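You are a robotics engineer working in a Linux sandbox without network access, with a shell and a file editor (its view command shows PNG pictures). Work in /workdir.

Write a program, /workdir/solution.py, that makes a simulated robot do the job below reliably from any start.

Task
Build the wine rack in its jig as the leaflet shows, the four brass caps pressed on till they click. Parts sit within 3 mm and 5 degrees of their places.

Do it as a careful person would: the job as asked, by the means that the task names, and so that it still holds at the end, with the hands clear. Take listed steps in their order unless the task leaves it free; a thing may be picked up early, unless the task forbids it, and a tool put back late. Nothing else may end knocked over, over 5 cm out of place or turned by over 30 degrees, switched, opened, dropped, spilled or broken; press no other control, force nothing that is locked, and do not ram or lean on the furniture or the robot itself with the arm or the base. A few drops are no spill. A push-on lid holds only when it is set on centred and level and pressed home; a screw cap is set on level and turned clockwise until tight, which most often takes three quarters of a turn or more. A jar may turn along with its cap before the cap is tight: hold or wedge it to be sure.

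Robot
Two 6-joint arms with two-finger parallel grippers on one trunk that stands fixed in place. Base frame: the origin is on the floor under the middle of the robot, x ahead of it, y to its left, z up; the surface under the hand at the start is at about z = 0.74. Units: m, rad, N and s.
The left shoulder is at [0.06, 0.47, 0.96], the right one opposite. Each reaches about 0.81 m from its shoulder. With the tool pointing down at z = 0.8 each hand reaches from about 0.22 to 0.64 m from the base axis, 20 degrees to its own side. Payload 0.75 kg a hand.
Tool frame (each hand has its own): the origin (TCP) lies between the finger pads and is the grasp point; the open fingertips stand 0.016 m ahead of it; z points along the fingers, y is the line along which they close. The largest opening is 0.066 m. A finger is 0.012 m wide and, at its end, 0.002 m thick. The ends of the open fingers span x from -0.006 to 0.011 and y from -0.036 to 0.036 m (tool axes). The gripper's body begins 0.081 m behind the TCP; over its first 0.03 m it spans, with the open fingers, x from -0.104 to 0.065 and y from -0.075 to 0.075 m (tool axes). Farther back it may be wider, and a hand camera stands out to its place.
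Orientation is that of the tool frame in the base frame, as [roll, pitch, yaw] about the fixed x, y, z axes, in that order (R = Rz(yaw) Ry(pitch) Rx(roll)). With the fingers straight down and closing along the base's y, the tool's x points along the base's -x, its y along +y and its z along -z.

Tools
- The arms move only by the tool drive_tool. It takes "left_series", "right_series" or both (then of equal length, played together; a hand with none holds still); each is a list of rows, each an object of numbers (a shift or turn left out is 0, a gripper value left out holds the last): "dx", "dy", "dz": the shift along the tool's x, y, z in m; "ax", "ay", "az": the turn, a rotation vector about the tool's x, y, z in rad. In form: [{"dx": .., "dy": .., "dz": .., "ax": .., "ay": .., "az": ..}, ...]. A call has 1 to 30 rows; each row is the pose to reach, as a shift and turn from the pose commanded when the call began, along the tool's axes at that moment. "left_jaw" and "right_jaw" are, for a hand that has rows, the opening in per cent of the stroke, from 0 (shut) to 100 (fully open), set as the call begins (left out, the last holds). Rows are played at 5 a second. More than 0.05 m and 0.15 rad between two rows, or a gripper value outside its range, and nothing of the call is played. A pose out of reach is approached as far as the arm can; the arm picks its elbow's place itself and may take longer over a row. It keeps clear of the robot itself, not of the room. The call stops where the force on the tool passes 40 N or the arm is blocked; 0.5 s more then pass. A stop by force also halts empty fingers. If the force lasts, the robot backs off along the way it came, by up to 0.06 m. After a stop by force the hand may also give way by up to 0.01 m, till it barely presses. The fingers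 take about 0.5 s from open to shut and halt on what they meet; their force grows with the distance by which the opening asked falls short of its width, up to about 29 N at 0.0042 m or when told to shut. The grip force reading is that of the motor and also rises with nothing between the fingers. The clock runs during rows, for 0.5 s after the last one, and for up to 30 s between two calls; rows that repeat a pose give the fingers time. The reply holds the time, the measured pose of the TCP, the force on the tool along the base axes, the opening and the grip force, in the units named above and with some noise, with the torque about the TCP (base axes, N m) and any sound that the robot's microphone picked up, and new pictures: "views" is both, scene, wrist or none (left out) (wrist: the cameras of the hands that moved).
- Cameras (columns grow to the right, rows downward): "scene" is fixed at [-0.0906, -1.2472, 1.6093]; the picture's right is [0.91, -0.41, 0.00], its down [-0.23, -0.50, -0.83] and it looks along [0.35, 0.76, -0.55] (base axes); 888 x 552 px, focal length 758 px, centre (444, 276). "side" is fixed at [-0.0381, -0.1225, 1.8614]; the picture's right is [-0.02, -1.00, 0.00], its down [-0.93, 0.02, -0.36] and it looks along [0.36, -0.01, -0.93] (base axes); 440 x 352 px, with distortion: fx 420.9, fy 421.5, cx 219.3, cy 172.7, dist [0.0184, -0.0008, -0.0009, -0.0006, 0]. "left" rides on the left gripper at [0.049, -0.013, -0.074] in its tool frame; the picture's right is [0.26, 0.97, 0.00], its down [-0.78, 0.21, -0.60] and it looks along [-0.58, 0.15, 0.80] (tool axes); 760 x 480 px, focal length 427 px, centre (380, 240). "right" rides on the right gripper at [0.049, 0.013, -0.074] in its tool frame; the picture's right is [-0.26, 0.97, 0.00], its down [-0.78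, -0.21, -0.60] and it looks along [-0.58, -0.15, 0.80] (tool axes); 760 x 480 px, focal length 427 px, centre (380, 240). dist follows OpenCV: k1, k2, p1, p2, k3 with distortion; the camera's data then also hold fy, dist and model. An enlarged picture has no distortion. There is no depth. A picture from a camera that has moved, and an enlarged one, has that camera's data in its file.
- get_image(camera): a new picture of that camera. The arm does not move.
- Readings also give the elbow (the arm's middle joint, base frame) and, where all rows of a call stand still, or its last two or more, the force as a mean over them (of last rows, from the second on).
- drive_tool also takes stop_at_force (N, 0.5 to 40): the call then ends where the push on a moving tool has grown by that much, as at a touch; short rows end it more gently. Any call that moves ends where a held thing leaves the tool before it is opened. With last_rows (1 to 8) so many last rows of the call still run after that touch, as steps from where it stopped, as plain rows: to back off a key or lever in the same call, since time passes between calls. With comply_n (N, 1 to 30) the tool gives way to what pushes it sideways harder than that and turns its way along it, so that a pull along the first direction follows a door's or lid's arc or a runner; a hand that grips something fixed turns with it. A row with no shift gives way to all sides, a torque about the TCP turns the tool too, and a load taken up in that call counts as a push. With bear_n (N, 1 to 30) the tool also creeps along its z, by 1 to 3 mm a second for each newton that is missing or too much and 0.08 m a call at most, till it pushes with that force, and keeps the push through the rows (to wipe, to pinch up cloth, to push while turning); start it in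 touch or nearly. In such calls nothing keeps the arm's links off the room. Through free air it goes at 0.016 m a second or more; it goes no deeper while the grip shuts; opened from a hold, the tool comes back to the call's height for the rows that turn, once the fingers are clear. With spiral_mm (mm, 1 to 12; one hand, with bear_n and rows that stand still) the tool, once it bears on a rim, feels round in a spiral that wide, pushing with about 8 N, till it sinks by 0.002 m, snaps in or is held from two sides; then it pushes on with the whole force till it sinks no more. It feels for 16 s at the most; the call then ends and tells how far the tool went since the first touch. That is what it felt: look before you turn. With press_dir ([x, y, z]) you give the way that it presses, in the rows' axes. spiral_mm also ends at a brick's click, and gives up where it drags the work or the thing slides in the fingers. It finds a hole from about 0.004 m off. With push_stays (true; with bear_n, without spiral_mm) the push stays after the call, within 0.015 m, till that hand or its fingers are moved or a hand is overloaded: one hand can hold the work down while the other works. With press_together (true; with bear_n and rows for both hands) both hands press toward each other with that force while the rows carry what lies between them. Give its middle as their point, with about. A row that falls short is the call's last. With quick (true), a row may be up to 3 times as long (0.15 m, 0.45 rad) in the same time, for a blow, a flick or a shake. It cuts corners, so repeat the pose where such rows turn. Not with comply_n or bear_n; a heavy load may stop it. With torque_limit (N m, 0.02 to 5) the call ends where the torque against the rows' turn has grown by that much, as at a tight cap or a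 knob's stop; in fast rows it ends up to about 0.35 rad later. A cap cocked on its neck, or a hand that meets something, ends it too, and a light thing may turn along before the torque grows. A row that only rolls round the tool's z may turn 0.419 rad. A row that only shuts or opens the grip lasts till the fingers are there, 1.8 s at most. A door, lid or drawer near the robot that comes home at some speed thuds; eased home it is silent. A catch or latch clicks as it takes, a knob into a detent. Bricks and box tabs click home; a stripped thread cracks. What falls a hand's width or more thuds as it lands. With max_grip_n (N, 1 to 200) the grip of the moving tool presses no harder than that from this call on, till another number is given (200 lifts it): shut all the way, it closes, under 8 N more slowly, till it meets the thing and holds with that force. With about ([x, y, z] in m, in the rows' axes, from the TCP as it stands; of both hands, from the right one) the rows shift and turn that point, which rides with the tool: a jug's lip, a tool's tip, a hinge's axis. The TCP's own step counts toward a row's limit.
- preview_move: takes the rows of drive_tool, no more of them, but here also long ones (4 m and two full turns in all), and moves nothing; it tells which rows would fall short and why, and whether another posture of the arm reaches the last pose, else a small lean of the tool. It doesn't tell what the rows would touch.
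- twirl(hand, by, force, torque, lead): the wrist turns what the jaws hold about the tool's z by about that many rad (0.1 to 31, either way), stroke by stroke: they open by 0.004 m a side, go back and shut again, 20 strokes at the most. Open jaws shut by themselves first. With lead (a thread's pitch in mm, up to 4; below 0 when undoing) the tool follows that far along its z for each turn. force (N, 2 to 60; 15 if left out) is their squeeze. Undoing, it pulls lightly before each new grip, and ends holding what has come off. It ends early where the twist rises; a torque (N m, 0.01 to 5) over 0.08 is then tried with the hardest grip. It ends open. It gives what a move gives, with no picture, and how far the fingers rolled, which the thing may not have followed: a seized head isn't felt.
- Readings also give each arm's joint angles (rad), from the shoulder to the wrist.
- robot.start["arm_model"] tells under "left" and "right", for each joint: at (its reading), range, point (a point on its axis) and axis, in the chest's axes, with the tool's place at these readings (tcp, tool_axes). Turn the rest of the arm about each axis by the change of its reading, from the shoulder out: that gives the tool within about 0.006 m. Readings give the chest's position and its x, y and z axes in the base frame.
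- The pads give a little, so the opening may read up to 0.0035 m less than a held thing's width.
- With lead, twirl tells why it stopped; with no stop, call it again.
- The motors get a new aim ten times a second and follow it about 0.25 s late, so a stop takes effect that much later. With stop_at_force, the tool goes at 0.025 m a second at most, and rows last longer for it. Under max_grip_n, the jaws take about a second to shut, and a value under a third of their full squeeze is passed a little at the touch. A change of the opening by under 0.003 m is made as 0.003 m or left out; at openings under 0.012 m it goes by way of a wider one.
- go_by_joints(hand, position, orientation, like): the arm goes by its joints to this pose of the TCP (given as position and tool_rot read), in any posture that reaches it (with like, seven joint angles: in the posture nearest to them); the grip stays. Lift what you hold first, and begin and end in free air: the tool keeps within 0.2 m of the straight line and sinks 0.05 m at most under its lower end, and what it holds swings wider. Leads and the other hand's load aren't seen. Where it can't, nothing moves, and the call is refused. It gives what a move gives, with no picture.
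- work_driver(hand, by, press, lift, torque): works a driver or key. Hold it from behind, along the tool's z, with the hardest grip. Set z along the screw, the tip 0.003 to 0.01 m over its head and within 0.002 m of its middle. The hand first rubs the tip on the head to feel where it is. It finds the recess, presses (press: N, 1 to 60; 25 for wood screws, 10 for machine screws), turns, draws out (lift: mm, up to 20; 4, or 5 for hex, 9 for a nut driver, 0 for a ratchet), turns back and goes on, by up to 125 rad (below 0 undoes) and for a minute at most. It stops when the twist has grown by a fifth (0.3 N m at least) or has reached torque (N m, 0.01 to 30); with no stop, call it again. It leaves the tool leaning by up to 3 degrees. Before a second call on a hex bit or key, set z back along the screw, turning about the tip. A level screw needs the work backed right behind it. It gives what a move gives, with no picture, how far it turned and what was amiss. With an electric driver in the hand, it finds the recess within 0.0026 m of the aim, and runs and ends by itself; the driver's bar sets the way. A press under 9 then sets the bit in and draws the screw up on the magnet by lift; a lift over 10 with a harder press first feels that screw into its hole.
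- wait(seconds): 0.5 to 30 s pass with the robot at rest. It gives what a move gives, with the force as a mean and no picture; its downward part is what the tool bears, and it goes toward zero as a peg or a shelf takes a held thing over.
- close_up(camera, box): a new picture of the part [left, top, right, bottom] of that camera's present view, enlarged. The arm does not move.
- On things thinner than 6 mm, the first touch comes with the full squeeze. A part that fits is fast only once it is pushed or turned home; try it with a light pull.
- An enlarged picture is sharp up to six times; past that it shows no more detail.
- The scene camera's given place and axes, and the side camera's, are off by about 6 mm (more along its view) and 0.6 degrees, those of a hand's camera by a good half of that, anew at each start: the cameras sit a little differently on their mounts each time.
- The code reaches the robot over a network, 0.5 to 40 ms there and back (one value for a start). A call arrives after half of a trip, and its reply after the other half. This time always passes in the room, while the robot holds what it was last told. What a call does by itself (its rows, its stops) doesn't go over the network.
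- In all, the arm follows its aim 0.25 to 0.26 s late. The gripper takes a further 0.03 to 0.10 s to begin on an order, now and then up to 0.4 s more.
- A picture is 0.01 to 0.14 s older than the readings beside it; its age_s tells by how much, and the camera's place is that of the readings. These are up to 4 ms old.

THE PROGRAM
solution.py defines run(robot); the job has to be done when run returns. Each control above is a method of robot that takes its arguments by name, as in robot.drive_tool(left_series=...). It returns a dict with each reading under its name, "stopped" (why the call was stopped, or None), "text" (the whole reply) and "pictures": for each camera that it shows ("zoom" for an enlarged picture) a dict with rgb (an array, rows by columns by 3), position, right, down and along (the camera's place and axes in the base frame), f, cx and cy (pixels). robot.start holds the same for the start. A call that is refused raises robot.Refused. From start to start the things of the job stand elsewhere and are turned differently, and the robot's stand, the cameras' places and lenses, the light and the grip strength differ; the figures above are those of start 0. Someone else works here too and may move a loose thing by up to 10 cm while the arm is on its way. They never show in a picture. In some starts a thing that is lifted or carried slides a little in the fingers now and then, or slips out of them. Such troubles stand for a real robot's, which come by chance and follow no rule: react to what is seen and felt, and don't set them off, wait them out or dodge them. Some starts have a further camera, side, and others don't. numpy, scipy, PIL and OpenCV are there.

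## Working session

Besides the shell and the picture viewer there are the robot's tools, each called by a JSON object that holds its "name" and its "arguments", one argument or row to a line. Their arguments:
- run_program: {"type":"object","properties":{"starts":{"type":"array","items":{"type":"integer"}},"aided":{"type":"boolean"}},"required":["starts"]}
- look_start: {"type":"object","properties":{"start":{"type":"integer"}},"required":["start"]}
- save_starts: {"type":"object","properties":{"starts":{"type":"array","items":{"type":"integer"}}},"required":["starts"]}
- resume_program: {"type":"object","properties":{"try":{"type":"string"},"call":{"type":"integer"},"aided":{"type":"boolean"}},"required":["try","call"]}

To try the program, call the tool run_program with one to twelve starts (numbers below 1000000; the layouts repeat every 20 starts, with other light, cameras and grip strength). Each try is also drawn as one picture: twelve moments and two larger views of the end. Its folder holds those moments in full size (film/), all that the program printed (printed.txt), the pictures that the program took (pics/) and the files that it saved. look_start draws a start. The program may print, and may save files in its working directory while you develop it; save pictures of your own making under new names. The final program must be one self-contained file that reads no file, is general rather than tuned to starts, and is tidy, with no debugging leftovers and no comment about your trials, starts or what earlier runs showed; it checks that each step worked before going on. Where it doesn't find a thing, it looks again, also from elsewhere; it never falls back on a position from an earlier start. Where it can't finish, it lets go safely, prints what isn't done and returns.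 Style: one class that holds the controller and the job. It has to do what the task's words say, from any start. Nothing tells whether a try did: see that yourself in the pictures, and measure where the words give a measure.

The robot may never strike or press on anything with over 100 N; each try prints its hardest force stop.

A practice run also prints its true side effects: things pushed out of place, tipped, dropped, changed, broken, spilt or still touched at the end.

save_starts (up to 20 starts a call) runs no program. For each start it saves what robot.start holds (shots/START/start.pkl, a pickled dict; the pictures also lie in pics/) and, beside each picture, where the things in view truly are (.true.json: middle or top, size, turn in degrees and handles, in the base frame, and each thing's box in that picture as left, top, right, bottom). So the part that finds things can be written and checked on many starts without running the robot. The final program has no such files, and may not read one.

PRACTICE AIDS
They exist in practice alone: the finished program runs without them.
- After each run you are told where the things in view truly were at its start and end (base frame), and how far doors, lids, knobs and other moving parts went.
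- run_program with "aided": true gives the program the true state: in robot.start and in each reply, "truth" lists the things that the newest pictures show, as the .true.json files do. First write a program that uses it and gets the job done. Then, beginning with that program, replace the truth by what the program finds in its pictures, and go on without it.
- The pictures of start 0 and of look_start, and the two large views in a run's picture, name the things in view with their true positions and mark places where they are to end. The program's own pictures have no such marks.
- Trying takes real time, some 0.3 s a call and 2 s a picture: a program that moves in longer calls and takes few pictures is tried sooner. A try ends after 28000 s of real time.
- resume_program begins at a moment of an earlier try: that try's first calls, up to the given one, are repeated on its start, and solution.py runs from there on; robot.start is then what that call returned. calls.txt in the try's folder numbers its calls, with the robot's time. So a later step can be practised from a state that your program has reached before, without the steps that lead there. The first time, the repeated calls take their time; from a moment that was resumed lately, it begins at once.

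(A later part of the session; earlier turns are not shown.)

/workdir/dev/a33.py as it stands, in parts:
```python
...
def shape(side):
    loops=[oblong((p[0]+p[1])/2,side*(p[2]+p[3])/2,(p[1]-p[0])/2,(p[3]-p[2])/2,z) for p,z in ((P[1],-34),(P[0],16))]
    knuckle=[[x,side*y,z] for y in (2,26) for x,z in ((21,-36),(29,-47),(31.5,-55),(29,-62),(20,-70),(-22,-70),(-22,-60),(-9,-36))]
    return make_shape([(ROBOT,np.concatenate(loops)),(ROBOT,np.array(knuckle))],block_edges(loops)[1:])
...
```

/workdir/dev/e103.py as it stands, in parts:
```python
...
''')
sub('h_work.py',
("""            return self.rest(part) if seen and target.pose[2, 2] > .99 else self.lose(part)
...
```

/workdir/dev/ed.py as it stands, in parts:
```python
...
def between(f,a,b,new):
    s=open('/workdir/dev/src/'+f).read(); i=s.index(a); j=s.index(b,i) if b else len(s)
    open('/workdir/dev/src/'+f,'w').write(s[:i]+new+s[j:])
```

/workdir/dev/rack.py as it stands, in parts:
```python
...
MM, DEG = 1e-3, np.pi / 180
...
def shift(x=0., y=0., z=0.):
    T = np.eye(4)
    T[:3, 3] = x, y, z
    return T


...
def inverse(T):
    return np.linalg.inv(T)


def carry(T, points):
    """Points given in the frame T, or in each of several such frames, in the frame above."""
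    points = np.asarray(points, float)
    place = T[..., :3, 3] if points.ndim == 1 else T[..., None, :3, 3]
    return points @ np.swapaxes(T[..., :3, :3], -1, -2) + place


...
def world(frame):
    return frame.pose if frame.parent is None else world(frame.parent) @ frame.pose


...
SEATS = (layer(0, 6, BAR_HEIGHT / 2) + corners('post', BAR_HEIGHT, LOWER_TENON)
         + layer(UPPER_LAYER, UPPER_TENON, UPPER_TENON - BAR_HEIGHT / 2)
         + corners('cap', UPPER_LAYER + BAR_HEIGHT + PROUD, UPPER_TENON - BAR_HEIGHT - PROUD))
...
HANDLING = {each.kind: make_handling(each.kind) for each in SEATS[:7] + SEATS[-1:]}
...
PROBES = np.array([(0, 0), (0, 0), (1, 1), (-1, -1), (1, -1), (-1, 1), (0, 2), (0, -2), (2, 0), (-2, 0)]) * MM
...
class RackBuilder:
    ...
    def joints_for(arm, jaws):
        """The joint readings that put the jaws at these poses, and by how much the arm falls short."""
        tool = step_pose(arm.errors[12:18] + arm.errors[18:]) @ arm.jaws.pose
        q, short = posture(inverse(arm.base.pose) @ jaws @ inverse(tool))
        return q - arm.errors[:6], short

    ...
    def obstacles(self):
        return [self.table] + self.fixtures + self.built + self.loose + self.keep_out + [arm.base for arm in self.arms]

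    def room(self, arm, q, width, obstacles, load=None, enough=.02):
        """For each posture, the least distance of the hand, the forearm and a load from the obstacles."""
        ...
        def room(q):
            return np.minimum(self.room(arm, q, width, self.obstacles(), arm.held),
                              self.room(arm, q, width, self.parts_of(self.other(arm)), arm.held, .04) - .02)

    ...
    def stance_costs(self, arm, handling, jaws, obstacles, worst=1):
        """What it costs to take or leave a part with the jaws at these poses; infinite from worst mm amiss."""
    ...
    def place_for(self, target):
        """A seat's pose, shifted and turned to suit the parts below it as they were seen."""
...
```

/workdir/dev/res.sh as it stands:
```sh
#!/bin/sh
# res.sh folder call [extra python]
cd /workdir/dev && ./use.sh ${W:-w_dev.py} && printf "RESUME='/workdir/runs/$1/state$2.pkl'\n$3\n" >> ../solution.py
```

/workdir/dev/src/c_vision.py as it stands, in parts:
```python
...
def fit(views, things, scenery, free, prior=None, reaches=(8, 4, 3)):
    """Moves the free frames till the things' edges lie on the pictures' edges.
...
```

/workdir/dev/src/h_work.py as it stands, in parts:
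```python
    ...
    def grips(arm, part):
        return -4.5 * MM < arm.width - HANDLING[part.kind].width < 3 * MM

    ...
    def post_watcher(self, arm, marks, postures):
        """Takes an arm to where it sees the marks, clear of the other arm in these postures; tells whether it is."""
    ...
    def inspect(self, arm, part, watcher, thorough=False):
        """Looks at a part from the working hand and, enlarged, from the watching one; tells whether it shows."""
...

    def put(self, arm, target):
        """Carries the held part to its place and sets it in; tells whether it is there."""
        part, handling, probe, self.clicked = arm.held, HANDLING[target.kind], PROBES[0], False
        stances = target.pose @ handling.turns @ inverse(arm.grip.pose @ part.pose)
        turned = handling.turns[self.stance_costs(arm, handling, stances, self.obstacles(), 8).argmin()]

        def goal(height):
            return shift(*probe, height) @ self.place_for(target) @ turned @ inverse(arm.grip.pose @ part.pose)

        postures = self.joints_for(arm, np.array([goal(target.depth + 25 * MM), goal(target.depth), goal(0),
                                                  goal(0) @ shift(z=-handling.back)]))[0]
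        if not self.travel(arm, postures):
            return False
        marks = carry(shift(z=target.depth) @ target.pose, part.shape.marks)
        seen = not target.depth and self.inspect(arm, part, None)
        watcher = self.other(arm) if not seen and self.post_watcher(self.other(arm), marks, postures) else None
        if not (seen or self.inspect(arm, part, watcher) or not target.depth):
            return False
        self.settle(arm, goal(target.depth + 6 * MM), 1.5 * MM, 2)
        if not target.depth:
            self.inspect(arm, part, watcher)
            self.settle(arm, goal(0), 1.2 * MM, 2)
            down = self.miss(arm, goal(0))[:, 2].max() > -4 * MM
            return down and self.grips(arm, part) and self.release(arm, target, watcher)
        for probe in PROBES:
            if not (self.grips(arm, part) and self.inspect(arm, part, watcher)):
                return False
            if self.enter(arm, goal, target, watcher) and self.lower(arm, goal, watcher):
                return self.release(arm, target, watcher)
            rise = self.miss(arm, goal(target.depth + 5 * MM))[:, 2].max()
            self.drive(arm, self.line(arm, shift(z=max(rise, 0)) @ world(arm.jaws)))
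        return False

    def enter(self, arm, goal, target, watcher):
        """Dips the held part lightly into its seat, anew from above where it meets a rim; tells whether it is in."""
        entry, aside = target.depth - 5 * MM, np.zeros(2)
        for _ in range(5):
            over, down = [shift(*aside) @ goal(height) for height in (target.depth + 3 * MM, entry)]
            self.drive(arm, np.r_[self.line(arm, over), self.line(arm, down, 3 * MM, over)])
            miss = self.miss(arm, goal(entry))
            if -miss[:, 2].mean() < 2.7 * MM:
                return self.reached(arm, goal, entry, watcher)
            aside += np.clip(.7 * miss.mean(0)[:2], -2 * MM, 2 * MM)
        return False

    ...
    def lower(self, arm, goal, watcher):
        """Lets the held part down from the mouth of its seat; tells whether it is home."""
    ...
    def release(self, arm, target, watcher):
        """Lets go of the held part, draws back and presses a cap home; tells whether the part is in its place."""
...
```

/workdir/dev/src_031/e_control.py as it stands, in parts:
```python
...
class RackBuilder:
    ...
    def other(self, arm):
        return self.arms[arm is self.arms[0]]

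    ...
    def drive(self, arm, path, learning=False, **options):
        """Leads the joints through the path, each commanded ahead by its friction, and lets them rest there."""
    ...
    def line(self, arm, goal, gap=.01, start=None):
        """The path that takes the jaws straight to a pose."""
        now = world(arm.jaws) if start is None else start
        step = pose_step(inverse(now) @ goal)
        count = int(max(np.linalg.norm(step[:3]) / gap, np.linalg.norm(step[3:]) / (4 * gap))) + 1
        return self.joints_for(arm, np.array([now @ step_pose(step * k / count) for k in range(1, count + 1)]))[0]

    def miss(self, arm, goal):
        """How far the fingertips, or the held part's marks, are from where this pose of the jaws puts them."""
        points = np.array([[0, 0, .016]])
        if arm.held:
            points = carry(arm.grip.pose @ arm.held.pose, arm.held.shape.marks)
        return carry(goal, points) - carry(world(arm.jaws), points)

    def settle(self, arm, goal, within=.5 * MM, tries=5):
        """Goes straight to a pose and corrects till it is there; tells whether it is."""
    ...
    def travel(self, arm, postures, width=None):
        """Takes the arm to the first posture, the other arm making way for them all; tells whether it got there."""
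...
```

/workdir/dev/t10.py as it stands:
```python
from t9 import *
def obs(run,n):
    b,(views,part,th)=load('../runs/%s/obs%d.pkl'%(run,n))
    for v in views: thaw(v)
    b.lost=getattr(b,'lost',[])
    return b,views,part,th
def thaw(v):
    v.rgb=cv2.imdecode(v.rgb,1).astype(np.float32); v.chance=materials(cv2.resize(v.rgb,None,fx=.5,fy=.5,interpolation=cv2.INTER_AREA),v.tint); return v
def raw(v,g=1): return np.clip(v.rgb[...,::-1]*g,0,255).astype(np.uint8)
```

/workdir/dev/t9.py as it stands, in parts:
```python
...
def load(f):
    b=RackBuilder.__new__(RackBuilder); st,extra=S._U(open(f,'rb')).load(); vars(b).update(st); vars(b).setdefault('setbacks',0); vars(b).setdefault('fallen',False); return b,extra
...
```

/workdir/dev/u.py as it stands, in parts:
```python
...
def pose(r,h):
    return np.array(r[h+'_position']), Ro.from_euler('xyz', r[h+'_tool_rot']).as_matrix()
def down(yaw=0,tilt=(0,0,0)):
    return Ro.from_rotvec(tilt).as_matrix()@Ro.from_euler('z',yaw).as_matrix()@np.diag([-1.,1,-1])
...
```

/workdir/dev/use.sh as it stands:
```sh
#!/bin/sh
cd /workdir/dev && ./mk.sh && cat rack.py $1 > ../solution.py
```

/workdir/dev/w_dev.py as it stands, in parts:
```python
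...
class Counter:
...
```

View /workdir/dev/m1.png

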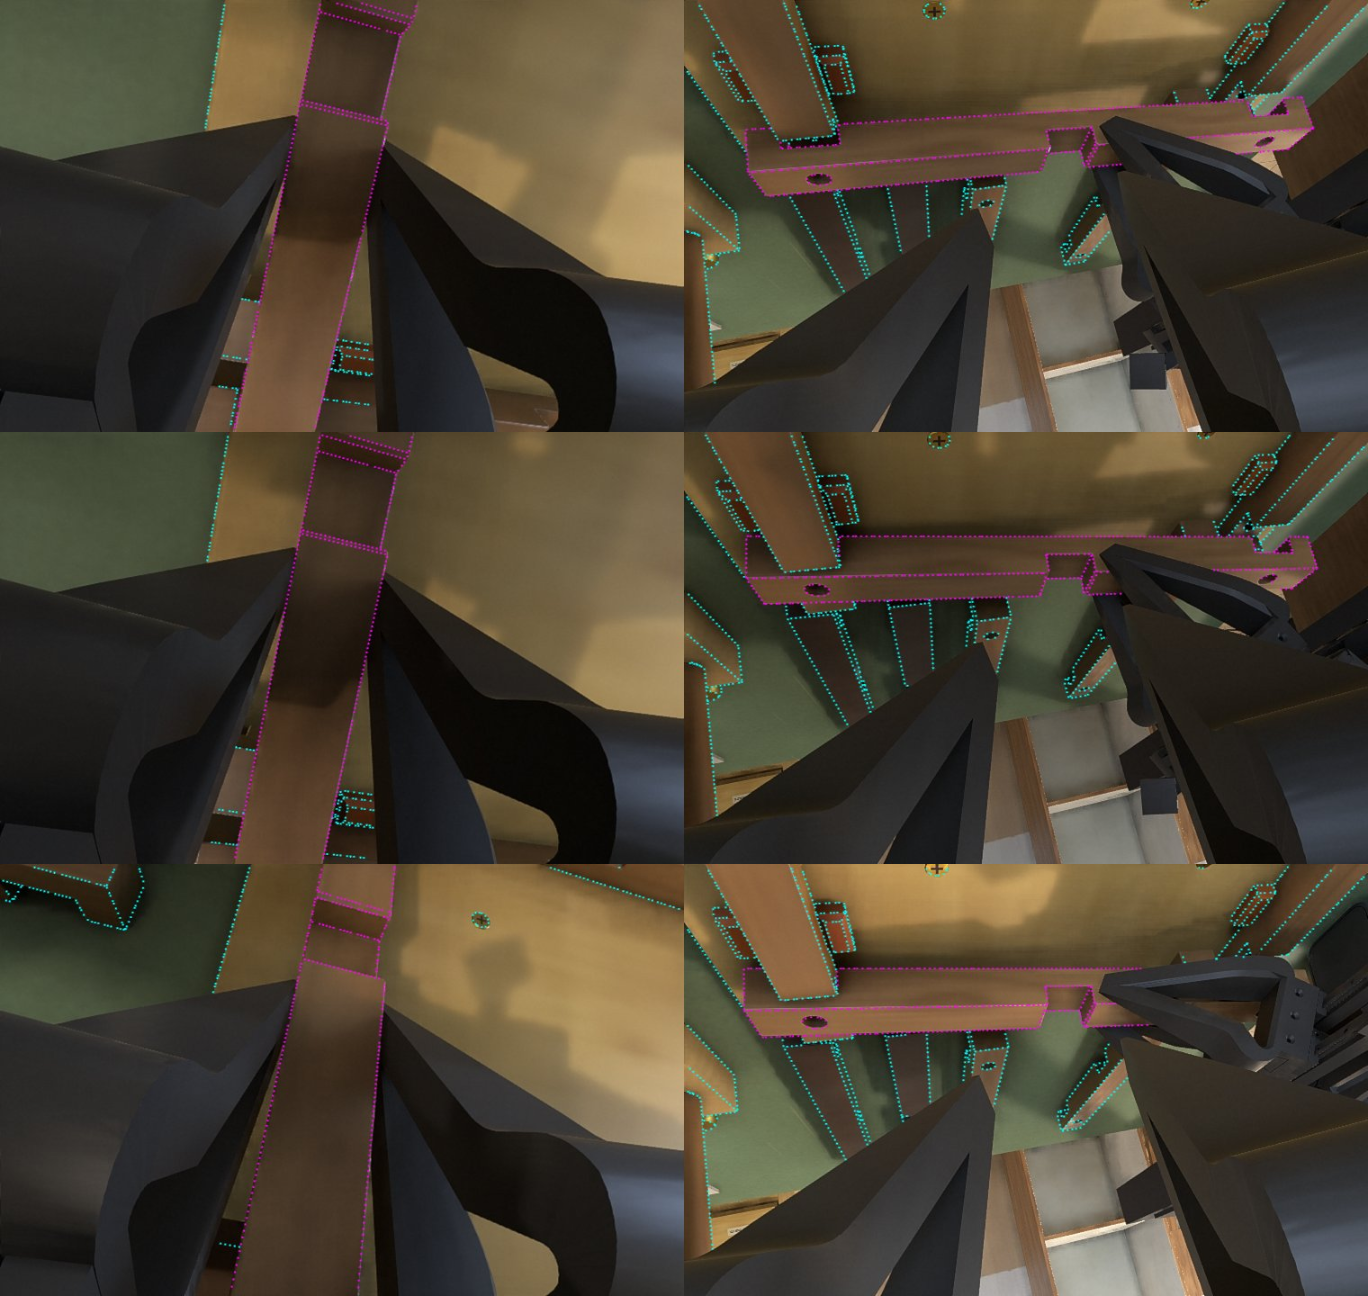

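```bash
cd /workdir/dev; cat > t35.py <<'EOF'
import glob,re,json,numpy as np,collections
rows=[]
for f in sorted(glob.glob('../runs/02[478]_start*/dbg.txt')+glob.glob('../runs/03*_start*/dbg.txt')):
    att=0; first=None
    for l in open(f):
        w=l.split()
        if ' PLAN ' in l and len(w)>5: idx,kind=int(w[3]),w[4]; att=0; first=None
        if len(w)>3 and w[2]=='dip' and first is None: first=np.array(json.loads(w[3]))
        if len(w)>3 and w[2]=='enter':
            rows.append((f.split('/')[2],int(w[0]),idx,kind,att,abs(first[0,2]-first[1,2]),w[3]=='True')); att+=1; first=None
for name,sel in (('first',lambda r:r[4]==0),('retry',lambda r:r[4]>0)):
    for lo,hi in ((0,1),(1,2),(2,4),(4,8),(8,99)):
        r=[x for x in rows if sel(x) and lo<=x[5]<hi and x[3] not in('post','cap')]
        print(name,lo,hi,len(r),sum(x[6] for x in r))
c=collections.Counter((x[2],x[3]) for x in rows if x[4]==0 and not x[6]); print(sorted(c.items()))
print([(x[0],x[1],x[2],x[4]) for x in rows if x[4]>=2 and (x[6] or x[4]>=7)])
EOF
python3 t35.py; sed -n '/def settle/,/def room/p' src/e_control.py
```

```text
first 0 1 441 412
first 1 2 42 39
first 2 4 7 6
first 4 8 2 2
first 8 99 3 1
retry 0 1 11 5
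retry 1 2 8 5
retry 2 4 12 5
retry 4 8 26 17
retry 8 99 14 5
[((0, 'rail'), 4), ((1, 'rail'), 3), ((2, 'cross'), 8), ((3, 'cross'), 2), ((4, 'middle'), 4), ((8, 'post'), 1), ((10, 'rail'), 2), ((11, 'rail'), 1), ((13, 'cross'), 2), ((14, 'middle'), 6), ((15, 'key'), 3), ((19, 'cap'), 1)]
[('024_start33', 283, 4, 2), ('024_start43', 623, 10, 2), ('024_start44', 113, 0, 2), ('024_start46', 229, 4, 2), ('027_start56', 267, 0, 3), ('027_start56', 306, 0, 7), ('027_start60', 261, 4, 3), ('027_start60', 277, 4, 4), ('027_start60', 293, 4, 5), ('027_start60', 315, 4, 7), ('027_start60', 426, 4, 3), ('027_start61', 236, 3, 2), ('028_start60', 161, 1, 4), ('028_start60', 198, 2, 2), ('028_start60', 905, 14, 3), ('030_start62', 200, 2, 3), ('030_start63', 1065, 19, 7), ('031_start100', 247, 2, 7), ('031_start100', 255, 2, 8), ('031_start100', 263, 2, 9), ('031_start100', 318, 2, 2)]
    def settle(self, arm, goal, within=.5 * MM, tries=5):
        """Goes straight to a pose and corrects till it is there; tells whether it is."""
        for _ in range(tries):
            if self.drive(arm, self.line(arm, goal), learning=True)['stopped']:
                return False
            if np.linalg.norm(self.miss(arm, goal) * [1, 1, .6], axis=1).max() < within:
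                return True
        return np.linalg.norm(self.miss(arm, goal), axis=1).max() < 4 * within

    # ------------------------------------------------------------ keeping clear

    def things(self):
        return self.fixtures + self.built + self.loose + [arm.held for arm in self.arms if arm.held]

    @staticmethod
    def parts_of(arm):
        return arm.fingers + [arm.palm, arm.forearm, arm.upper_arm]

    def obstacles(self):
        return [self.table] + self.fixtures + self.built + self.loose + self.keep_out + [arm.base for arm in self.arms]

    def room(self, arm, q, width, obstacles, load=None, enough=.02):
```

```bash
cd /workdir/dev; cat > t36.py <<'EOF'
from t10 import *
import glob
def room_at(run,n):
    b,(views,part,th)=load('../runs/%s/obs%d.pkl'%(run,n))
    arm=[a for a in b.arms if a.held is part]
    if not arm: return None
    arm=arm[0]; t=SEATS[len(b.built)]; h=HANDLING[t.kind]
    if t.kind!=part.kind or np.linalg.norm(world(part)[:3,3]-t.pose[:3,3])>.06: return None
    P=b.place_for(t)@h.turns; P=P[np.abs(P-world(part)).sum((1,2)).argmin()]
    g=P@inverse(arm.grip.pose@part.pose); q,short=b.joints_for(arm,g)
    return part.kind,b.room(arm,q,arm.width,b.obstacles())/MM,short/MM,np.degrees(np.arccos(-g[2,2]))
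for n in (180,184,192,200,208,216,224,232,241): print(n,room_at('031_start100',n))
out=[]
for f in sorted(glob.glob('../runs/03[01]_start*/dbg.txt')+glob.glob('../runs/027_start*/dbg.txt')):
    run=f.split('/')[2]; last=None
    for l in open(f):
        w=l.split()
        if len(w)>3 and w[2]=='obs' and 'part' in l: last=int(w[0])
        if len(w)>3 and w[2]=='enter' and w[3]=='True':
            try: r=room_at(run,last)
            except Exception as e: continue
            if r: out.append((float(r[1]),float(r[2]),run,last,r[0]))
out.sort(); print(len(out),out[:10]); print(sorted(out,key=lambda r:-r[1])[:5])
EOF
python3 t36.py
```

```text
Traceback (most recent call last):
  File "/workdir/dev/t36.py", line 12, in <module>
    for n in (180,184,192,200,208,216,224,232,241): print(n,room_at('031_start100',n))
                                                            ~~~~~~~^^^^^^^^^^^^^^^^^^
  File "/workdir/dev/t36.py", line 11, in room_at
    return part.kind,b.room(arm,q,arm.width,b.obstacles())/MM,short/MM,np.degrees(np.arccos(-g[2,2]))
                     ~~~~~~^^^^^^^^^^^^^^^^^^^^^^^^^^^^^^^
  File "/workdir/dev/../solution.py", line 983, in room
    least = clearance(np.concatenate([carry(frames[6] @ arm.jaws.pose, points), forearm], 1),
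                      ~~~~~~~~~~~~~~^^^^^^^^^^^^^^^^^^^^^^^^^^^^^^^^^^^^^^^^^^^^^^^^^^^^^^^^
ValueError: all the input array dimensions except for the concatenation axis must match exactly, but along dimension 0, the array at index 0 has size 724 and the array at index 1 has size 9
```

```bash
cd /workdir/dev; sed -n '/    def room/,/    def route/p' src/e_control.py; sed -i 's/b.joints_for(arm,g)/b.joints_for(arm,g[None])/; s/b.obstacles())\/MM,short\/MM/b.obstacles())[0]\/MM,short[0]\/MM/' t36.py; python3 t36.py
```

```text
    def room(self, arm, q, width, obstacles, load=None, enough=.02):
        """For each posture, the least distance of the hand, the forearm and a load from the obstacles."""
        points, radii = hand_balls(width)
        if load is not None:
            cover = np.concatenate([skin(box(*limits), .016) for limits in load.shape.boxes])
            points = np.r_[points, carry(arm.grip.pose @ load.pose, cover)]
            radii = np.r_[radii, np.zeros(len(cover))]
        frames = self.true_links(arm, q)
        forearm = carry(frames[3], np.outer(np.linspace(-FOREARM, 0, 9), [1, 0, 0]))
        least = clearance(np.concatenate([carry(frames[6] @ arm.jaws.pose, points), forearm], 1),
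                          np.r_[radii, np.full(9, .042)], obstacles, enough)
        if arm.base in obstacles:  # The robot keeps off its body by its readings, not by where it truly is.
            least = np.minimum(least, clearance(carry(arm.base.pose @ links(q)[6], points), radii, [arm.base], enough))
        return least

    def ways(self, arm, goal):
        """Paths of the joints to a posture that go up, across and down: plain ones first, then with side steps."""
        ends = self.jaws_at(arm, np.array([arm.q, goal]))
        ways = [(np.zeros((2, 3)), extra) for extra in (0, .03, .06, .1, .15, .2, .26)]
        ways += [(-ends[:, :3, 2] * self.rng.uniform(0, .1, (2, 1)) + self.rng.normal(size=(2, 3)) * [k, k, k / 3],
                  self.rng.uniform(0, .2)) for k in np.linspace(0, .06, 60)]
        for sidesteps, extra in ways:
            aside = [shift(*step) @ T for step, T in zip(sidesteps, ends)]
            raised = [shift(z=max(T[2, 3] for T in aside) + extra - T[2, 3]) @ T for T in aside]
            stops = self.joints_for(arm, np.array([aside[0], *raised, aside[1]]))[0]
            stops = [arm.q, *np.clip(stops, JOINT_LO, JOINT_HI), goal]
            path = []
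            for a, b in zip(stops, stops[1:]):
                step = pose_step(inverse(links(a)[6]) @ links(b)[6])
                count = max(np.linalg.norm(step[:3]) / .015, np.abs(b - a).max() / .055)
                path += list(np.linspace(a, b, int(count) + 2)[1:]) if count > .2 else []
            yield np.array(path + [goal])

    def route(self, arm, goal, width):
        def room(q):
            return np.minimum(self.room(arm, q, width, self.obstacles(), arm.held),
                              self.room(arm, q, width, self.parts_of(self.other(arm)), arm.held, .04) - .02)

        ends = np.array([arm.q, goal])
        at_ends, best, most = np.minimum(room(ends), 0) - 4 * MM, None, 0
        for attempt, path in enumerate(self.ways(arm, goal)):
            apart = (self.jaws_at(arm, path)[:, None] - self.jaws_at(arm, ends)) * [.04, .04, .04, 1]
            wanted, has = (at_ends + .2 * np.linalg.norm(apart, axis=(2, 3))).min(1), room(path)
            if (has > np.minimum(wanted, .012)).all():
                return path
            tightest = has[wanted > 0].min(initial=.012)
            if (has > np.minimum(wanted, .003)).all() and tightest > most:
                best, most = path, tightest
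            if attempt > 20 and most > .004:
                break
        return best

    def follow(self, arm, path, **options):
        """Drives along a route; tells whether it came to the end."""
        if self.drive(arm, np.r_[path[:1], path[2:-2:2], path[-2:]], **options)['stopped']:
            return False
        self.sync(arm)
        off = pose_step(inverse(links(arm.q)[6]) @ links(path[-1])[6])
        return np.linalg.norm(off[:3]) < .025 and np.linalg.norm(off[3:]) < .12

    def travel(self, arm, postures, width=None):
        """Takes the arm to the first posture, the other arm making way for them all; tells whether it got there."""
        other, opening = self.other(arm), width or arm.width
        for last in (False, True):
            clear = self.room(arm, np.array(postures), opening, self.parts_of(other), arm.held, .04).min() > .025
            path = self.route(arm, postures[0], opening) if clear else None
            if path is not None:
                return self.follow(arm, path, **{arm.name + '_jaw': percent(width)} if width else {})
            if last or other.held or not self.make_way(other):
                return False

    def make_way(self, arm):
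        """Folds the arm away on its own side; tells whether it moved there."""
        rest = np.array([.15 if arm.name == 'right' else -.15, -.45, 2.1, 0, 1.3, np.clip(arm.q[5], -1.5, 1.5)])
        path = self.route(arm, rest, arm.width) if np.abs(arm.q - rest).max() > .1 else None
        return path is not None and self.follow(arm, path)

    # ------------------------------------------------------------ looking

    def picture(self, arm, focus=None, zoom=1):
        """A view from a hand's camera, enlarged about a pixel if one is given."""
        if zoom == 1:
            picture = self.robot.get_image(camera=arm.name)['pictures'][arm.name]
        else:
            half = arm.lens.size / zoom / 2
            middle = np.clip(focus, half, arm.lens.size - half)
            corners = np.r_[middle - half, middle + half].round().astype(int).tolist()
            picture = self.robot.close_up(camera=arm.name, box=corners)['pictures']['zoom']
        rgb = picture['rgb'].astype(np.float32)
        if arm.tint is None:
            arm.tint = table_tone(rgb)
        chance = materials(cv2.resize(rgb, None, fx=.5, fy=.5, interpolation=cv2.INTER_AREA), arm.tint)
        return Record(rgb=rgb, chance=chance, tint=arm.tint, arm=arm, **vars(lens_of(picture, arm.camera)),
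                      blinds=arm.fingers + self.parts_of(self.other(arm)))

    @staticmethod
    def freeze(view):
        """The view as it is now, no longer following the arms."""
        return Record(**{**vars(view), 'camera': Frame(world(view.camera)),
                         'blinds': [Frame(world(part), shape=part.shape) for part in view.blinds]})

    def viewpoints(self, arm, eyes, target, raised=12 * DEG):
        """Clear postures in which the camera looks at the target from one of the eyes, the handiest first."""
        along = unit(target - np.asarray(eyes))
        right = unit(np.cross(along, [0, 1, .01]))
        sights = np.array([pose_of(eye, np.c_[r, np.cross(a, r), a]) for eye, r, a in zip(eyes, right, along)])
        cameras = sights[:, None] @ turn(2, np.arange(18) * 20 * DEG) @ turn(0, -raised)
        q, short = self.joints_for(arm, cameras @ inverse(arm.camera.pose) @ arm.jaws.pose)
        cost = strain(q) + .05 * np.abs(q - arm.q).sum(-1) + np.where(short > 0, np.inf, 0)
        use = np.argsort(cost, 1)[:, :3]
        q, cost = np.take_along_axis(q, use[..., None], 1).reshape(-1, 6), np.take_along_axis(cost, use, 1).ravel()
        q = q[np.argsort(cost)[:np.isfinite(cost).sum()]]
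        return q[self.room(arm, q, STROKE, self.obstacles(), enough=.03) > .025] if len(q) else q

    def look_from(self, arm, eye, target):
        """A view of the target from about the eye, or None if the arm can't get there."""
        toward = unit((arm.base.pose[:3, 3] - eye) * [1, 1, 0])
        for back in np.arange(0, .2, .04):
            for q in self.viewpoints(arm, [eye + back * toward], target)[:2]:
                if self.travel(arm, [q], STROKE):
                    return self.picture(arm)
        return None

    def observe(self, views, part=None, thorough=False):
        """Fits the hands and the known things to the views and learns from it; tells whether they and the part show."""
        things, hands = self.things(), [view.arm.hand for view in views]
        moves = {thing: thing.parent or thing for thing in things if thing not in self.fixtures}
        free = hands + list(moves.values())
        before = [frame.pose for frame in free]
        prior = [self.seats.get(frame, frame).pose for frame in free]
        still = [thing for thing in things if thing is not part and thing.parent is None]
        mover, best = moves.get(part, Frame(shift())), None
        cov = mover.cov
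        for attempt in range(4):
            for view, hand in zip(views, hands):
                for _ in range(2 if attempt > 1 or np.trace(hand.cov[:3, :3]) > (3 * MM) ** 2 else 0):
                    search(view, still, things, [hand], self.rng)
            if part and attempt:
                mover.cov = cov + attempt ** 2 * (SLIDE if part.parent else lying(part.pose, 4, 2))
                search(views[attempt % len(views) - 1], [part], things, [mover], self.rng, 600)
            result = fit(views, things, things, free, prior, (14, 8, 5, 3))
            result.poses, result.total = [frame.pose for frame in free], result.found.sum()
            steps = [(pose_step(inverse(pose) @ hand.pose), hand.cov) for pose, hand in zip(before, hands)]
            likely = all(step @ np.linalg.solve(doubt + spread(2, .4), step) < 60 for step, doubt in steps)
            if likely and result.support > .4 and result.total > (1.02 * best.total if best else 0 if part else 30):
                best = result if not part or self.shows(views, part, result) else best
            mover.cov = cov
            for frame, pose in zip(free, before):
                frame.pose = pose
            if best and attempt >= thorough:
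                break
        if best is None:
            return False
        for frame, pose in zip(free, best.poses):
            frame.pose = pose
        for view, pose in zip(views, before):
            self.learn(view.arm, pose, best.cov[view.arm.hand])
        for (thing, mover), found in zip(moves.items(), best.found.sum(0)[len(self.fixtures):]):
            if thing not in self.built and found > 10:
                mover.cov = best.cov[mover] + (CREEP if thing.parent else lying(thing.pose, 1, .4))
        return True

    def shows(self, views, part, result):
        k = self.things().index(part)
        due, found = result.due[:, k].sum(), result.found[:, k].sum()
        colour = max(filled(views, part, self.things()), .7 if part.parent else .55)
        return found > 8 and (found / due * colour ** .5 > SURE or result.crisp[:, k].sum() > .68 * due)

    def locate_jaws(self, view):
        """Finds the wide open fingers in their camera's view: where they were, unless a fresh search does better."""
        jaws, fingers, tries = view.arm.jaws, view.arm.fingers, []
        known = jaws.pose, jaws.cov
        for fresh in (False, True, True):
            jaws.pose, jaws.cov = prior, _ = (shift(), MOUNTED) if fresh else known
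            if fresh:
                search(view, fingers, [], [jaws], self.rng)
            result = fit([view], fingers, [], [jaws], [prior], (10, 6, 4))
            tries.append((result.support - .04 * fresh, jaws.pose, result.cov[jaws] + spread(.2, .03)))
        support, *found = max(tries, key=lambda row: row[0])
        jaws.pose, jaws.cov = found if support > .35 else known
180 ('cross', np.float64(7.434130109812966), np.float64(0.0), np.float64(24.043529338691553))
184 ('cross', np.float64(7.405993262608543), np.float64(0.0), np.float64(24.06687568997442))
192 ('cross', np.float64(7.165173877763685), np.float64(0.0), np.float64(26.31672786151551))
200 ('cross', np.float64(6.472001277187096), np.float64(0.0), np.float64(33.07804627007667))
208 ('cross', np.float64(5.753197237838955), np.float64(0.0), np.float64(39.6347907589837))
216 ('cross', np.float64(-2.6480011816516527), np.float64(0.0), np.float64(45.99286053012046))
224 ('cross', np.float64(-19.698813286855426), np.float64(0.0), np.float64(52.840393502837294))
232 ('cross', np.float64(-28.12394129857442), np.float64(0.0), np.float64(56.74719541612063))
241 ('cross', np.float64(-41.01593731262314), np.float64(0.0), np.float64(61.9172351187771))
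504 [(-0.8764304453977144, 0.0, '027_start56', 267, 'rail'), (2.3953935442481837, 0.0, '030_start63', 284, 'key'), (2.4992346809313193, 0.0, '031_start100', 318, 'cross'), (2.5172855937137735, 0.0, '027_start57', 276, 'key'), (2.8876227575563918, 0.0, '031_start76', 749, 'cap'), (2.9214325493336046, 0.0, '027_start59', 299, 'key'), (3.0807166262710375, 0.0, '027_start60', 457, 'key'), (3.1405977396520655, 0.0, '027_start51', 270, 'key'), (3.2188862974243238, 0.0, '031_start68', 282, 'key'), (3.239421928037979, 0.0, '031_start65', 758, 'cap')]
[(-0.8764304453977144, 0.0, '027_start56', 267, 'rail'), (2.3953935442481837, 0.0, '030_start63', 284, 'key'), (2.4992346809313193, 0.0, '031_start100', 318, 'cross'), (2.5172855937137735, 0.0, '027_start57', 276, 'key'), (2.8876227575563918, 0.0, '031_start76', 749, 'cap')]
```

```bash
cd /workdir/dev; cat > e104.py <<'EOF'
from ed import *
between('h_work.py','    def put(self','    def enter(self','''    def put(self, arm, target):
        """Carries the held part to its place and sets it in; tells whether it is there."""
        part, handling, probe, self.clicked = arm.held, HANDLING[target.kind], PROBES[0], False
        stances = target.pose @ handling.turns @ inverse(arm.grip.pose @ part.pose)
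        turned = handling.turns[self.stance_costs(arm, handling, stances, self.obstacles(), 8).argmin()]

        def goal(height):
            return shift(*probe, height) @ self.place_for(target) @ turned @ inverse(arm.grip.pose @ part.pose)

        postures = self.joints_for(arm, np.array([goal(target.depth + 25 * MM), goal(target.depth), goal(0),
                                                  goal(0) @ shift(z=-handling.back)]))[0]
        if not self.travel(arm, postures):
            return False
        marks = carry(shift(z=target.depth) @ target.pose, part.shape.marks)
        seen = not target.depth and self.inspect(arm, part, None)
        watcher = self.other(arm) if not seen and self.post_watcher(self.other(arm), marks, postures) else None
        if not target.depth:
            if not seen:
                self.inspect(arm, part, watcher)
            return self.set_down(arm, goal, watcher) and self.release(arm, target, watcher)
        for probe in PROBES:
            if not (self.hover(arm, goal, target, watcher) and self.inspect(arm, part, watcher)):
                return False
            if self.enter(arm, goal, target, watcher) and self.lower(arm, goal, watcher):
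                return self.release(arm, target, watcher)
            rise = self.miss(arm, goal(target.depth + 15 * MM))[:, 2].max()
            self.drive(arm, self.line(arm, shift(z=max(rise, 0)) @ world(arm.jaws)))
        return False

    def set_down(self, arm, goal, watcher):
        """Lowers the held part onto the table; tells whether it is down."""
        self.settle(arm, goal(6 * MM), 1.5 * MM, 2)
        self.inspect(arm, arm.held, watcher)
        self.settle(arm, goal(0), 1.2 * MM, 2)
        return self.miss(arm, goal(0))[:, 2].max() > -4 * MM and self.grips(arm, arm.held)

    def hover(self, arm, goal, target, watcher):
        """Brings the held part level just over its seat, unless it has slid so far that the hand would not fit."""
        if not (self.grips(arm, arm.held) and self.inspect(arm, arm.held, watcher)):
            return False
        if self.room(arm, self.joints_for(arm, goal(0)[None])[0], arm.width, self.obstacles())[0] < -2.5 * MM:
            return False
        if np.ptp(self.miss(arm, goal(0))[:, 2]) > 6 * MM:
            self.settle(arm, goal(target.depth + 15 * MM), 2 * MM, 2)
        self.settle(arm, goal(target.depth + 6 * MM), 1.5 * MM, 2)
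        return self.grips(arm, arm.held)

''')
EOF
python3 e104.py; ./use.sh w_dev.py; sed -n '/    def miss/,/    def settle/p' src/e_control.py; grep -E 'PLAN|False|LOSE|survey|STOP|thud|failed|ASIDE|LETGO|EXC|END' ../runs/031_start69/dbg.txt | grep -B3 -A8 -E 'thud|LOSE' | cut -c1-170;  grep -E 'PLAN|False|LOSE|survey|STOP|thud|failed|ASIDE|LETGO|EXC|END' ../runs/031_start64/dbg.txt | grep -B2 -A3 -E 'thud|LOSE' | cut -c1-170
```

```text
    def miss(self, arm, goal):
        """How far the fingertips, or the held part's marks, are from where this pose of the jaws puts them."""
        points = np.array([[0, 0, .016]])
        if arm.held:
            points = carry(arm.grip.pose @ arm.held.pose, arm.held.shape.marks)
        return carry(goal, points) - carry(world(arm.jaws), points)

    def settle(self, arm, goal, within=.5 * MM, tries=5):
512 918 PLAN 13 cross right cost 0.1 tilt 6 roll 0 at [-20.0,0.0,-0.5] from [24.2,-291.9,-0.4] to [0.0,-104.0,132.0] 0.8s
546 976 PLAN 14 middle left cost 1.0 tilt -48 roll 0 at [48.0,-0.0,1.1] from [105.7,332.1,-0.0] to [0.0,0.0,132.0] 0.8s
560 1007    STOP stopped in row 7 (left hand): the held thing left the tool; the commanded pose is now the 
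560 1007    HEARD thud
560 1007   travel failed left [ 1.24 -0.44  0.66 -1.76  0.    3.2 ]
560 1007  LOSE middle [135.9,320.0,219.7]
571 1022 survey [] []
571 1022 PLAN 14 middle left cost 3.3 tilt -174 roll 57 at [-20.0,7.5,-0.0] from [121.7,403.7,1.8] to [104.0,284.0,4.5] 12.7s
589 1068  LOSE middle [95.7,283.4,3.1]
589 1068  release False [-8.3,-0.6,-1.4]
647 1163 survey [] []
647 1163 PLAN 14 middle left cost 1.2 tilt -42 roll 0 at [34.0,-0.0,1.1] from [94.2,282.4,1.0] to [0.0,0.0,132.0] 1.1s
671 1219  enter False [[0.8,0.6,0.4],[0.7,-0.6,7.5]]
681 1232 PLAN 15 key left cost 0.4 tilt 30 roll 0 at [20.0,0.0,0.8] from [163.0,331.3,-0.5] to [0.0,0.0,132.0] 1.9s
713 1286 PLAN 16 cap right cost 0.0 tilt 6 roll 0 at [-0.0,0.0,7.5] from [201.8,-342.5,-8.1] to [-104.0,-104.0,143.0] 6.9s
750 1350 PLAN 17 cap right cost 0.0 tilt 12 roll 0 at [0.0,-0.0,7.9] from [127.5,-171.7,-8.4] to [-104.0,104.0,143.0] 2.7s
789 1411 PLAN 18 cap right cost 0.0 tilt 12 roll 0 at [0.0,0.0,7.9] from [185.8,-172.6,-8.4] to [104.0,-104.0,143.0] 1.9s
145 284    STOP stopped in row 4 (left hand): the held thing left the tool; the commanded pose is now the 
145 284   travel failed left [ 0.65 -0.36  0.37 -0.9   0.09 -3.61]
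145 284  LOSE cross [34.8,289.5,125.3]
157 303 survey [] []
157 303 PLAN 2 cross left cost 0.1 tilt 24 roll 0 at [20.0,0.0,0.6] from [-29.7,291.6,0.7] to [0.0,104.0,9.0] 6.0s
189 370 PLAN 3 cross right cost 0.0 tilt 6 roll 0 at [-20.0,0.0,-0.5] from [-46.8,-280.6,0.4] to [0.0,-104.0,9.0] 6.0s
--
527 994 PLAN 13 cross right cost 0.0 tilt 6 roll 0 at [-20.0,0.0,-0.5] from [31.4,-279.2,0.3] to [0.0,-104.0,132.0] 1.0s
531 1003   obs False r 0.0mm 0.00d part [0.0,0.0,0.0] [-0.0, 0.0, -0.0]  1.2s
531 1003  LOSE cross [31.4,-279.2,0.3]
531 1003  take False width 29.9
543 1023 survey [] []
543 1023 PLAN 13 cross right cost 0.0 tilt 6 roll 0 at [-20.0,0.0,-0.5] from [-39.9,-289.2,1.0] to [0.0,-104.0,132.0] 1.4s
```

```bash
cd /workdir/dev; ./res.sh 031_start100 163 "UNTIL=3"
```

```text
(no output)
```

{"name": "resume_program", "arguments": {
  "try": "031_start100",
  "call": 163
}}

```text
start 100: the program ran to its end; ended at 595 s after 170 calls; force stops 0; side effects: none; picture: runs/032_start100/film.png
truly, at the start (base frame, m): oak rail middle [0.27, 0.169, 0.749], turned -92.0 degrees; oak rail middle [0.338, -0.46, 0.749], turned -91.0 degrees; oak cross bar middle [0.435, -0.45, 0.749], turned -92.0 degrees; oak cross bar middle [0.394, 0.183, 0.749], turned -93.0 degrees; dark cross bar middle [0.487, 0.136, 0.749], turned -91.0 degrees; dark key bar middle [0.6, -0.488, 0.749], turned 95.0 degrees; oak rail middle [0.33, 0.168, 0.749], turned -98.0 degrees; oak rail middle [0.273, -0.402, 0.749], turned -86.0 degrees; oak cross bar middle [0.388, -0.428, 0.749], turned -90.0 degrees; oak cross bar middle [0.442, 0.164, 0.749], turned -91.0 degrees; dark cross bar middle [0.494, -0.43, 0.749], turned -84.0 degrees; dark key bar middle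 [0.536, 0.136, 0.749], turned -92.0 degrees; oak post middle [0.598, 0.04, 0.819], turned 90.0 degrees; oak post middle [0.598, -0.01, 0.819], turned 90.0 degrees; oak post middle [0.598, -0.06, 0.819], turned 90.0 degrees; oak post middle [0.598, -0.11, 0.819], turned 90.0 degrees
truly, at the end (base frame, m): oak rail middle [0.311, -0.134, 0.758], turned 90.0 degrees; oak rail middle [0.338, -0.46, 0.749], turned -91.0 degrees; oak cross bar middle [0.435, -0.45, 0.749], turned -92.0 degrees; oak cross bar middle [0.415, -0.03, 0.758], turned -180.0 degrees; dark cross bar middle [0.487, 0.136, 0.749], turned -91.0 degrees; dark key bar middle [0.6, -0.488, 0.749], turned 95.0 degrees; oak rail middle [0.356, 0.106, 0.754], turned -98.0 degrees; oak rail middle [0.519, -0.134, 0.758], turned 90.0 degrees; oak cross bar middle [0.388, -0.428, 0.749], turned -90.0 degrees; oak cross bar middle [0.442, 0.164, 0.749], turned -91.0 degrees; dark cross bar middle [0.494, -0.43, 0.749], turned -84.0 degrees; dark key bar middle [0.536, 0.136, 0.749], turned -92.0 degrees; oak post middle [0.598, 0.04, 0.819], turned 90.0 degrees; oak post middle [0.598, -0.01, 0.819], turned 90.0 degrees; oak post middle [0.598, -0.06, 0.819], turned 90.0 degrees; oak post middle [0.598, -0.11, 0.819], turned 90.0 degrees
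built 3
```

```bash
cd /workdir/dev; cut -c1-170 ../runs/032_start100/dbg.txt | head -90
```

```text
163 0 PLAN 2 cross left cost 0.2 tilt 24 roll 0 at [-20.0,0.0,0.6] from [-20.6,318.6,0.4] to [0.0,104.0,9.0] 15.3s
167 380   obs True l 0.2mm 0.16d part [0.3,0.2,0.3] [-0.0, 0.0, 0.3]  [sup 0.70 part 127,160/164 fill 0.88] 0.2s
168 382   settle True 1 [[-0.7,1.7,0.5],[-0.7,1.7,0.5]]
169 384   settle True 1 [[0.4,0.0,-1.6],[0.4,0.0,-1.6]]
172 387   obs True l 0.3mm 0.09d part [-0.4,0.1,0.3] [0.1, -0.1, -0.0]  [sup 0.67 part 139,192/204 fill 0.83] 0.3s
172 387  take True width 18.9
178 402  watcher True [73.1,-193.9,119.2] 0.4s
180 402   obs True l 0.7mm 0.11d r 0.6mm 0.52d part [-0.0,-0.0,-0.1] [-0.0, -0.0, -0.1]  [sup 0.63 part 338,475/513 fill 0.77] 0.4s
181 404   settle True 1 [[-0.5,-0.8,-1.6],[-0.5,-0.3,-1.9]]
183 404   obs True l 0.4mm 0.04d r 0.3mm 0.01d part [0.4,0.1,-0.3] [0.1, -2.1, -0.2]  [sup 0.63 part 325,458/507 fill 0.78] 0.5s
183 404   dip [[-0.1,-0.6,-10.6],[-0.0,-0.9,-3.2]]
184 407   dip [[-2.4,1.6,-5.1],[-2.3,1.5,-6.7]]
185 409   dip [[-2.4,1.4,-2.9],[-2.4,0.7,-6.5]]
186 410   dip [[-1.1,-0.3,-3.3],[-1.1,0.7,-6.3]]
187 412   dip [[-1.2,-0.4,-3.2],[-1.2,0.1,-6.5]]
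188 414   dip [[-1.3,-0.9,-3.0],[-1.3,-0.6,-6.8]]
188 414  enter False [[-1.3,-0.9,-3.0],[-1.3,-0.6,-6.8]]
191 415   obs True l 0.5mm 0.11d r 0.2mm 0.11d part [1.3,0.1,-0.6] [0.3, -6.7, -0.1]  [sup 0.46 part 165,220/514 fill 0.74] [sup 0.62 part 321,449/504 fill 0.77] 0.9s
192 418   settle True 1 [[-0.6,0.4,1.6],[-0.6,-0.1,2.2]]
194 420   settle True 2 [[-0.9,1.4,-1.4],[-0.9,0.8,-1.4]]
196 420   obs True l 0.6mm 0.08d r 0.1mm 0.05d part [0.8,0.0,-0.6] [0.1, -4.3, -0.1]  [sup 0.65 part 321,439/477 fill 0.83] 0.4s
196 420   dip [[-0.9,0.9,-13.5],[-0.3,0.6,2.4]]
197 423   dip [[-2.8,4.2,-4.9],[-2.8,2.9,-7.7]]
198 425   dip [[-2.0,1.6,-2.9],[-2.0,2.0,-6.7]]
199 426   dip [[-1.7,0.8,-3.1],[-1.6,1.1,-6.9]]
200 428   dip [[-1.6,-0.7,-3.0],[-1.5,-0.3,-6.8]]
201 430   dip [[-1.6,-0.9,-3.0],[-1.6,-0.4,-6.8]]
201 430  enter False [[-1.6,-0.9,-3.0],[-1.6,-0.4,-6.8]]
204 431   obs True l 0.6mm 0.03d r 0.2mm 0.09d part [1.9,-0.1,-0.8] [-0.2, -8.2, 0.7]  [sup 0.46 part 132,177/489 fill 0.76] [sup 0.64 part 307,412/463 fill 0.83] 1.1s
206 435   settle True 2 [[1.3,-0.7,4.1],[1.3,-0.8,5.0]]
208 438   settle True 2 [[-0.8,0.2,-2.4],[-0.8,1.1,-3.6]]
210 438   obs True l 0.6mm 0.09d r 0.1mm 0.05d part [0.3,0.1,-0.1] [0.2, -1.7, -0.4]  [sup 0.63 part 316,414/472 fill 0.86] 0.4s
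210 438   dip [[0.3,1.0,-10.2],[0.4,-0.6,-5.2]]
211 440   dip [[-1.4,5.2,-6.2],[-1.4,6.1,-9.6]]
212 442   dip [[-0.0,3.6,-5.8],[0.0,5.3,-9.4]]
213 443   dip [[0.1,-0.4,-3.2],[0.1,1.1,-5.5]]
214 445   dip [[0.1,-0.6,-3.2],[0.1,0.9,-5.5]]
215 447   dip [[-0.0,-0.4,-2.9],[0.0,0.8,-5.7]]
215 447  enter False [[-0.0,-0.4,-2.9],[0.0,0.8,-5.7]]
218 448   obs True l 0.6mm 0.16d r 0.1mm 0.06d part [1.9,-0.2,-1.1] [-0.3, -8.8, 0.7]  [sup 0.46 part 121,160/454 fill 0.75] [sup 0.62 part 281,377/423 fill 0.82] 1.0s
218 448  ASIDE
218 448  LETGO
218 448  LOSE cross [1.6,107.7,27.0]
227 467   obs True r 0.2mm 0.01d  0.3s
230 472   obs True r 0.1mm 0.12d  0.3s
233 475   obs True r 0.3mm 0.05d  0.3s
233 475 survey [] []
233 475 PLAN 2 cross right cost 0.0 tilt 12 roll 0 at [-20.0,0.0,-0.1] from [1.1,105.6,21.1] to [0.0,104.0,9.0] 3.0s
236 484   obs True r 0.4mm 0.03d part [0.6,0.1,-0.0] [-0.1, -0.0, 0.1]  [sup 0.63 part 152,210/252 fill 0.94] 0.3s
237 486   settle True 1 [[0.4,1.3,0.4],[0.4,1.3,0.4]]
239 489   settle True 2 [[0.1,0.1,0.7],[0.1,0.1,0.7]]
242 492   obs True r 0.2mm 0.02d part [-0.4,-0.1,0.8] [1.0, -0.5, 0.2]  [sup 0.62 part 142,220/254 fill 0.86] 0.3s
242 492  take True width 18.9
247 502  watcher True [87.7,186.7,117.7] 0.3s
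249 502   obs True r 0.5mm 0.11d l 0.9mm 0.08d part [0.1,0.1,-0.4] [-0.2, 0.4, 0.0]  [sup 0.52 part 256,422/472 fill 0.76] 0.5s
251 506   settle True 2 [[-1.2,-0.6,-2.0],[-1.2,-0.5,-2.5]]
253 506   obs True r 0.1mm 0.08d l 0.3mm 0.05d part [0.4,0.0,-0.3] [-0.5, -1.6, -0.2]  [sup 0.53 part 283,486/553 fill 0.71] 0.6s
253 506   dip [[-0.3,-0.5,-10.3],[-0.2,-2.3,-5.3]]
254 508   dip [[-2.6,-3.4,-5.7],[-2.5,-4.0,-9.3]]
255 510   dip [[-2.1,-2.2,-5.0],[-2.1,-2.2,-9.2]]
256 511   dip [[-0.3,0.3,-5.0],[-0.3,-0.9,-8.8]]
257 513   dip [[-0.2,0.0,-4.9],[-0.2,-0.7,-8.7]]
258 515   dip [[-0.1,0.9,-3.9],[-0.1,0.7,-7.1]]
258 515  enter False [[-0.1,0.9,-3.9],[-0.1,0.7,-7.1]]
261 516   obs True r 0.3mm 0.05d l 0.3mm 0.06d part [0.7,-0.1,-1.7] [-0.3, -3.6, -0.0]  [sup 0.53 part 293,493/548 fill 0.74] 0.7s
262 518   settle True 1 [[-1.2,-1.1,-1.3],[-1.2,-0.5,-1.8]]
263 520   settle True 1 [[-0.5,-0.3,-0.4],[-0.5,-0.5,-1.0]]
265 520   obs True r 0.3mm 0.05d l 0.1mm 0.05d part [0.7,-0.0,-0.4] [-0.2, -3.0, 0.0]  [sup 0.53 part 295,500/561 fill 0.73] 0.6s
265 520   dip [[-0.7,-0.1,-11.1],[-0.4,0.3,-0.7]]
266 522   dip [[-2.5,-3.2,-4.8],[-2.5,-1.4,-7.2]]
267 524   dip [[-1.1,-1.0,-3.1],[-1.1,-0.7,-5.9]]
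268 526   dip [[-0.8,0.8,-2.8],[-0.8,-0.1,-6.1]]
269 528   dip [[-1.2,-0.6,-3.0],[-1.2,-0.3,-5.9]]
270 530   dip [[-1.0,0.6,-2.9],[-1.0,-0.2,-5.8]]
270 530  enter False [[-1.0,0.6,-2.9],[-1.0,-0.2,-5.8]]
273 531   obs True r 0.2mm 0.11d l 0.4mm 0.08d part [1.5,-0.0,-0.9] [-0.1, -6.2, -0.1]  [sup 0.45 part 173,273/576 fill 0.65] [sup 0.54 part 279,478/540 fill 0.67] 1.1s
274 534   settle True 1 [[0.2,0.0,0.8],[0.2,-0.8,1.2]]
275 535   settle True 1 [[-1.0,-0.1,-0.4],[-1.0,0.1,-1.2]]
277 535   obs True r 0.5mm 0.10d l 0.2mm 0.03d part [0.7,-0.0,-0.2] [-0.2, -3.0, 0.0]  [sup 0.54 part 279,479/538 fill 0.72] 0.5s
277 535   dip [[-0.6,-0.5,-11.1],[-0.3,0.4,-0.8]]
278 538   dip [[-1.1,-4.5,-4.8],[-1.1,-1.6,-7.0]]
279 540   dip [[-1.2,-1.3,-3.2],[-1.2,-0.7,-5.6]]
280 541   dip [[-1.2,-0.9,-3.1],[-1.2,0.2,-5.5]]
281 543   dip [[-0.6,0.1,-2.9],[-0.6,-0.1,-5.6]]
282 545   dip [[-0.2,0.4,-2.7],[-0.2,0.6,-5.6]]
282 545  enter False [[-0.2,0.4,-2.7],[-0.2,0.6,-5.6]]
285 546   obs True r 0.3mm 0.03d l 0.2mm 0.11d part [1.2,-0.1,-1.0] [-0.2, -6.2, 0.0]  [sup 0.48 part 186,294/552 fill 0.66] [sup 0.54 part 277,474/544 fill 0.68] 1.3s
287 550   settle True 2 [[0.4,-0.5,0.1],[0.4,-0.7,-0.1]]
289 553   settle True 2 [[-0.9,-0.3,-1.4],[-0.8,0.3,-1.7]]
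291 553   obs True r 0.2mm 0.07d l 0.1mm 0.03d part [0.5,0.0,-0.2] [-0.1, -2.1, -0.1]  [sup 0.54 part 281,478/536 fill 0.67] 0.8s
```

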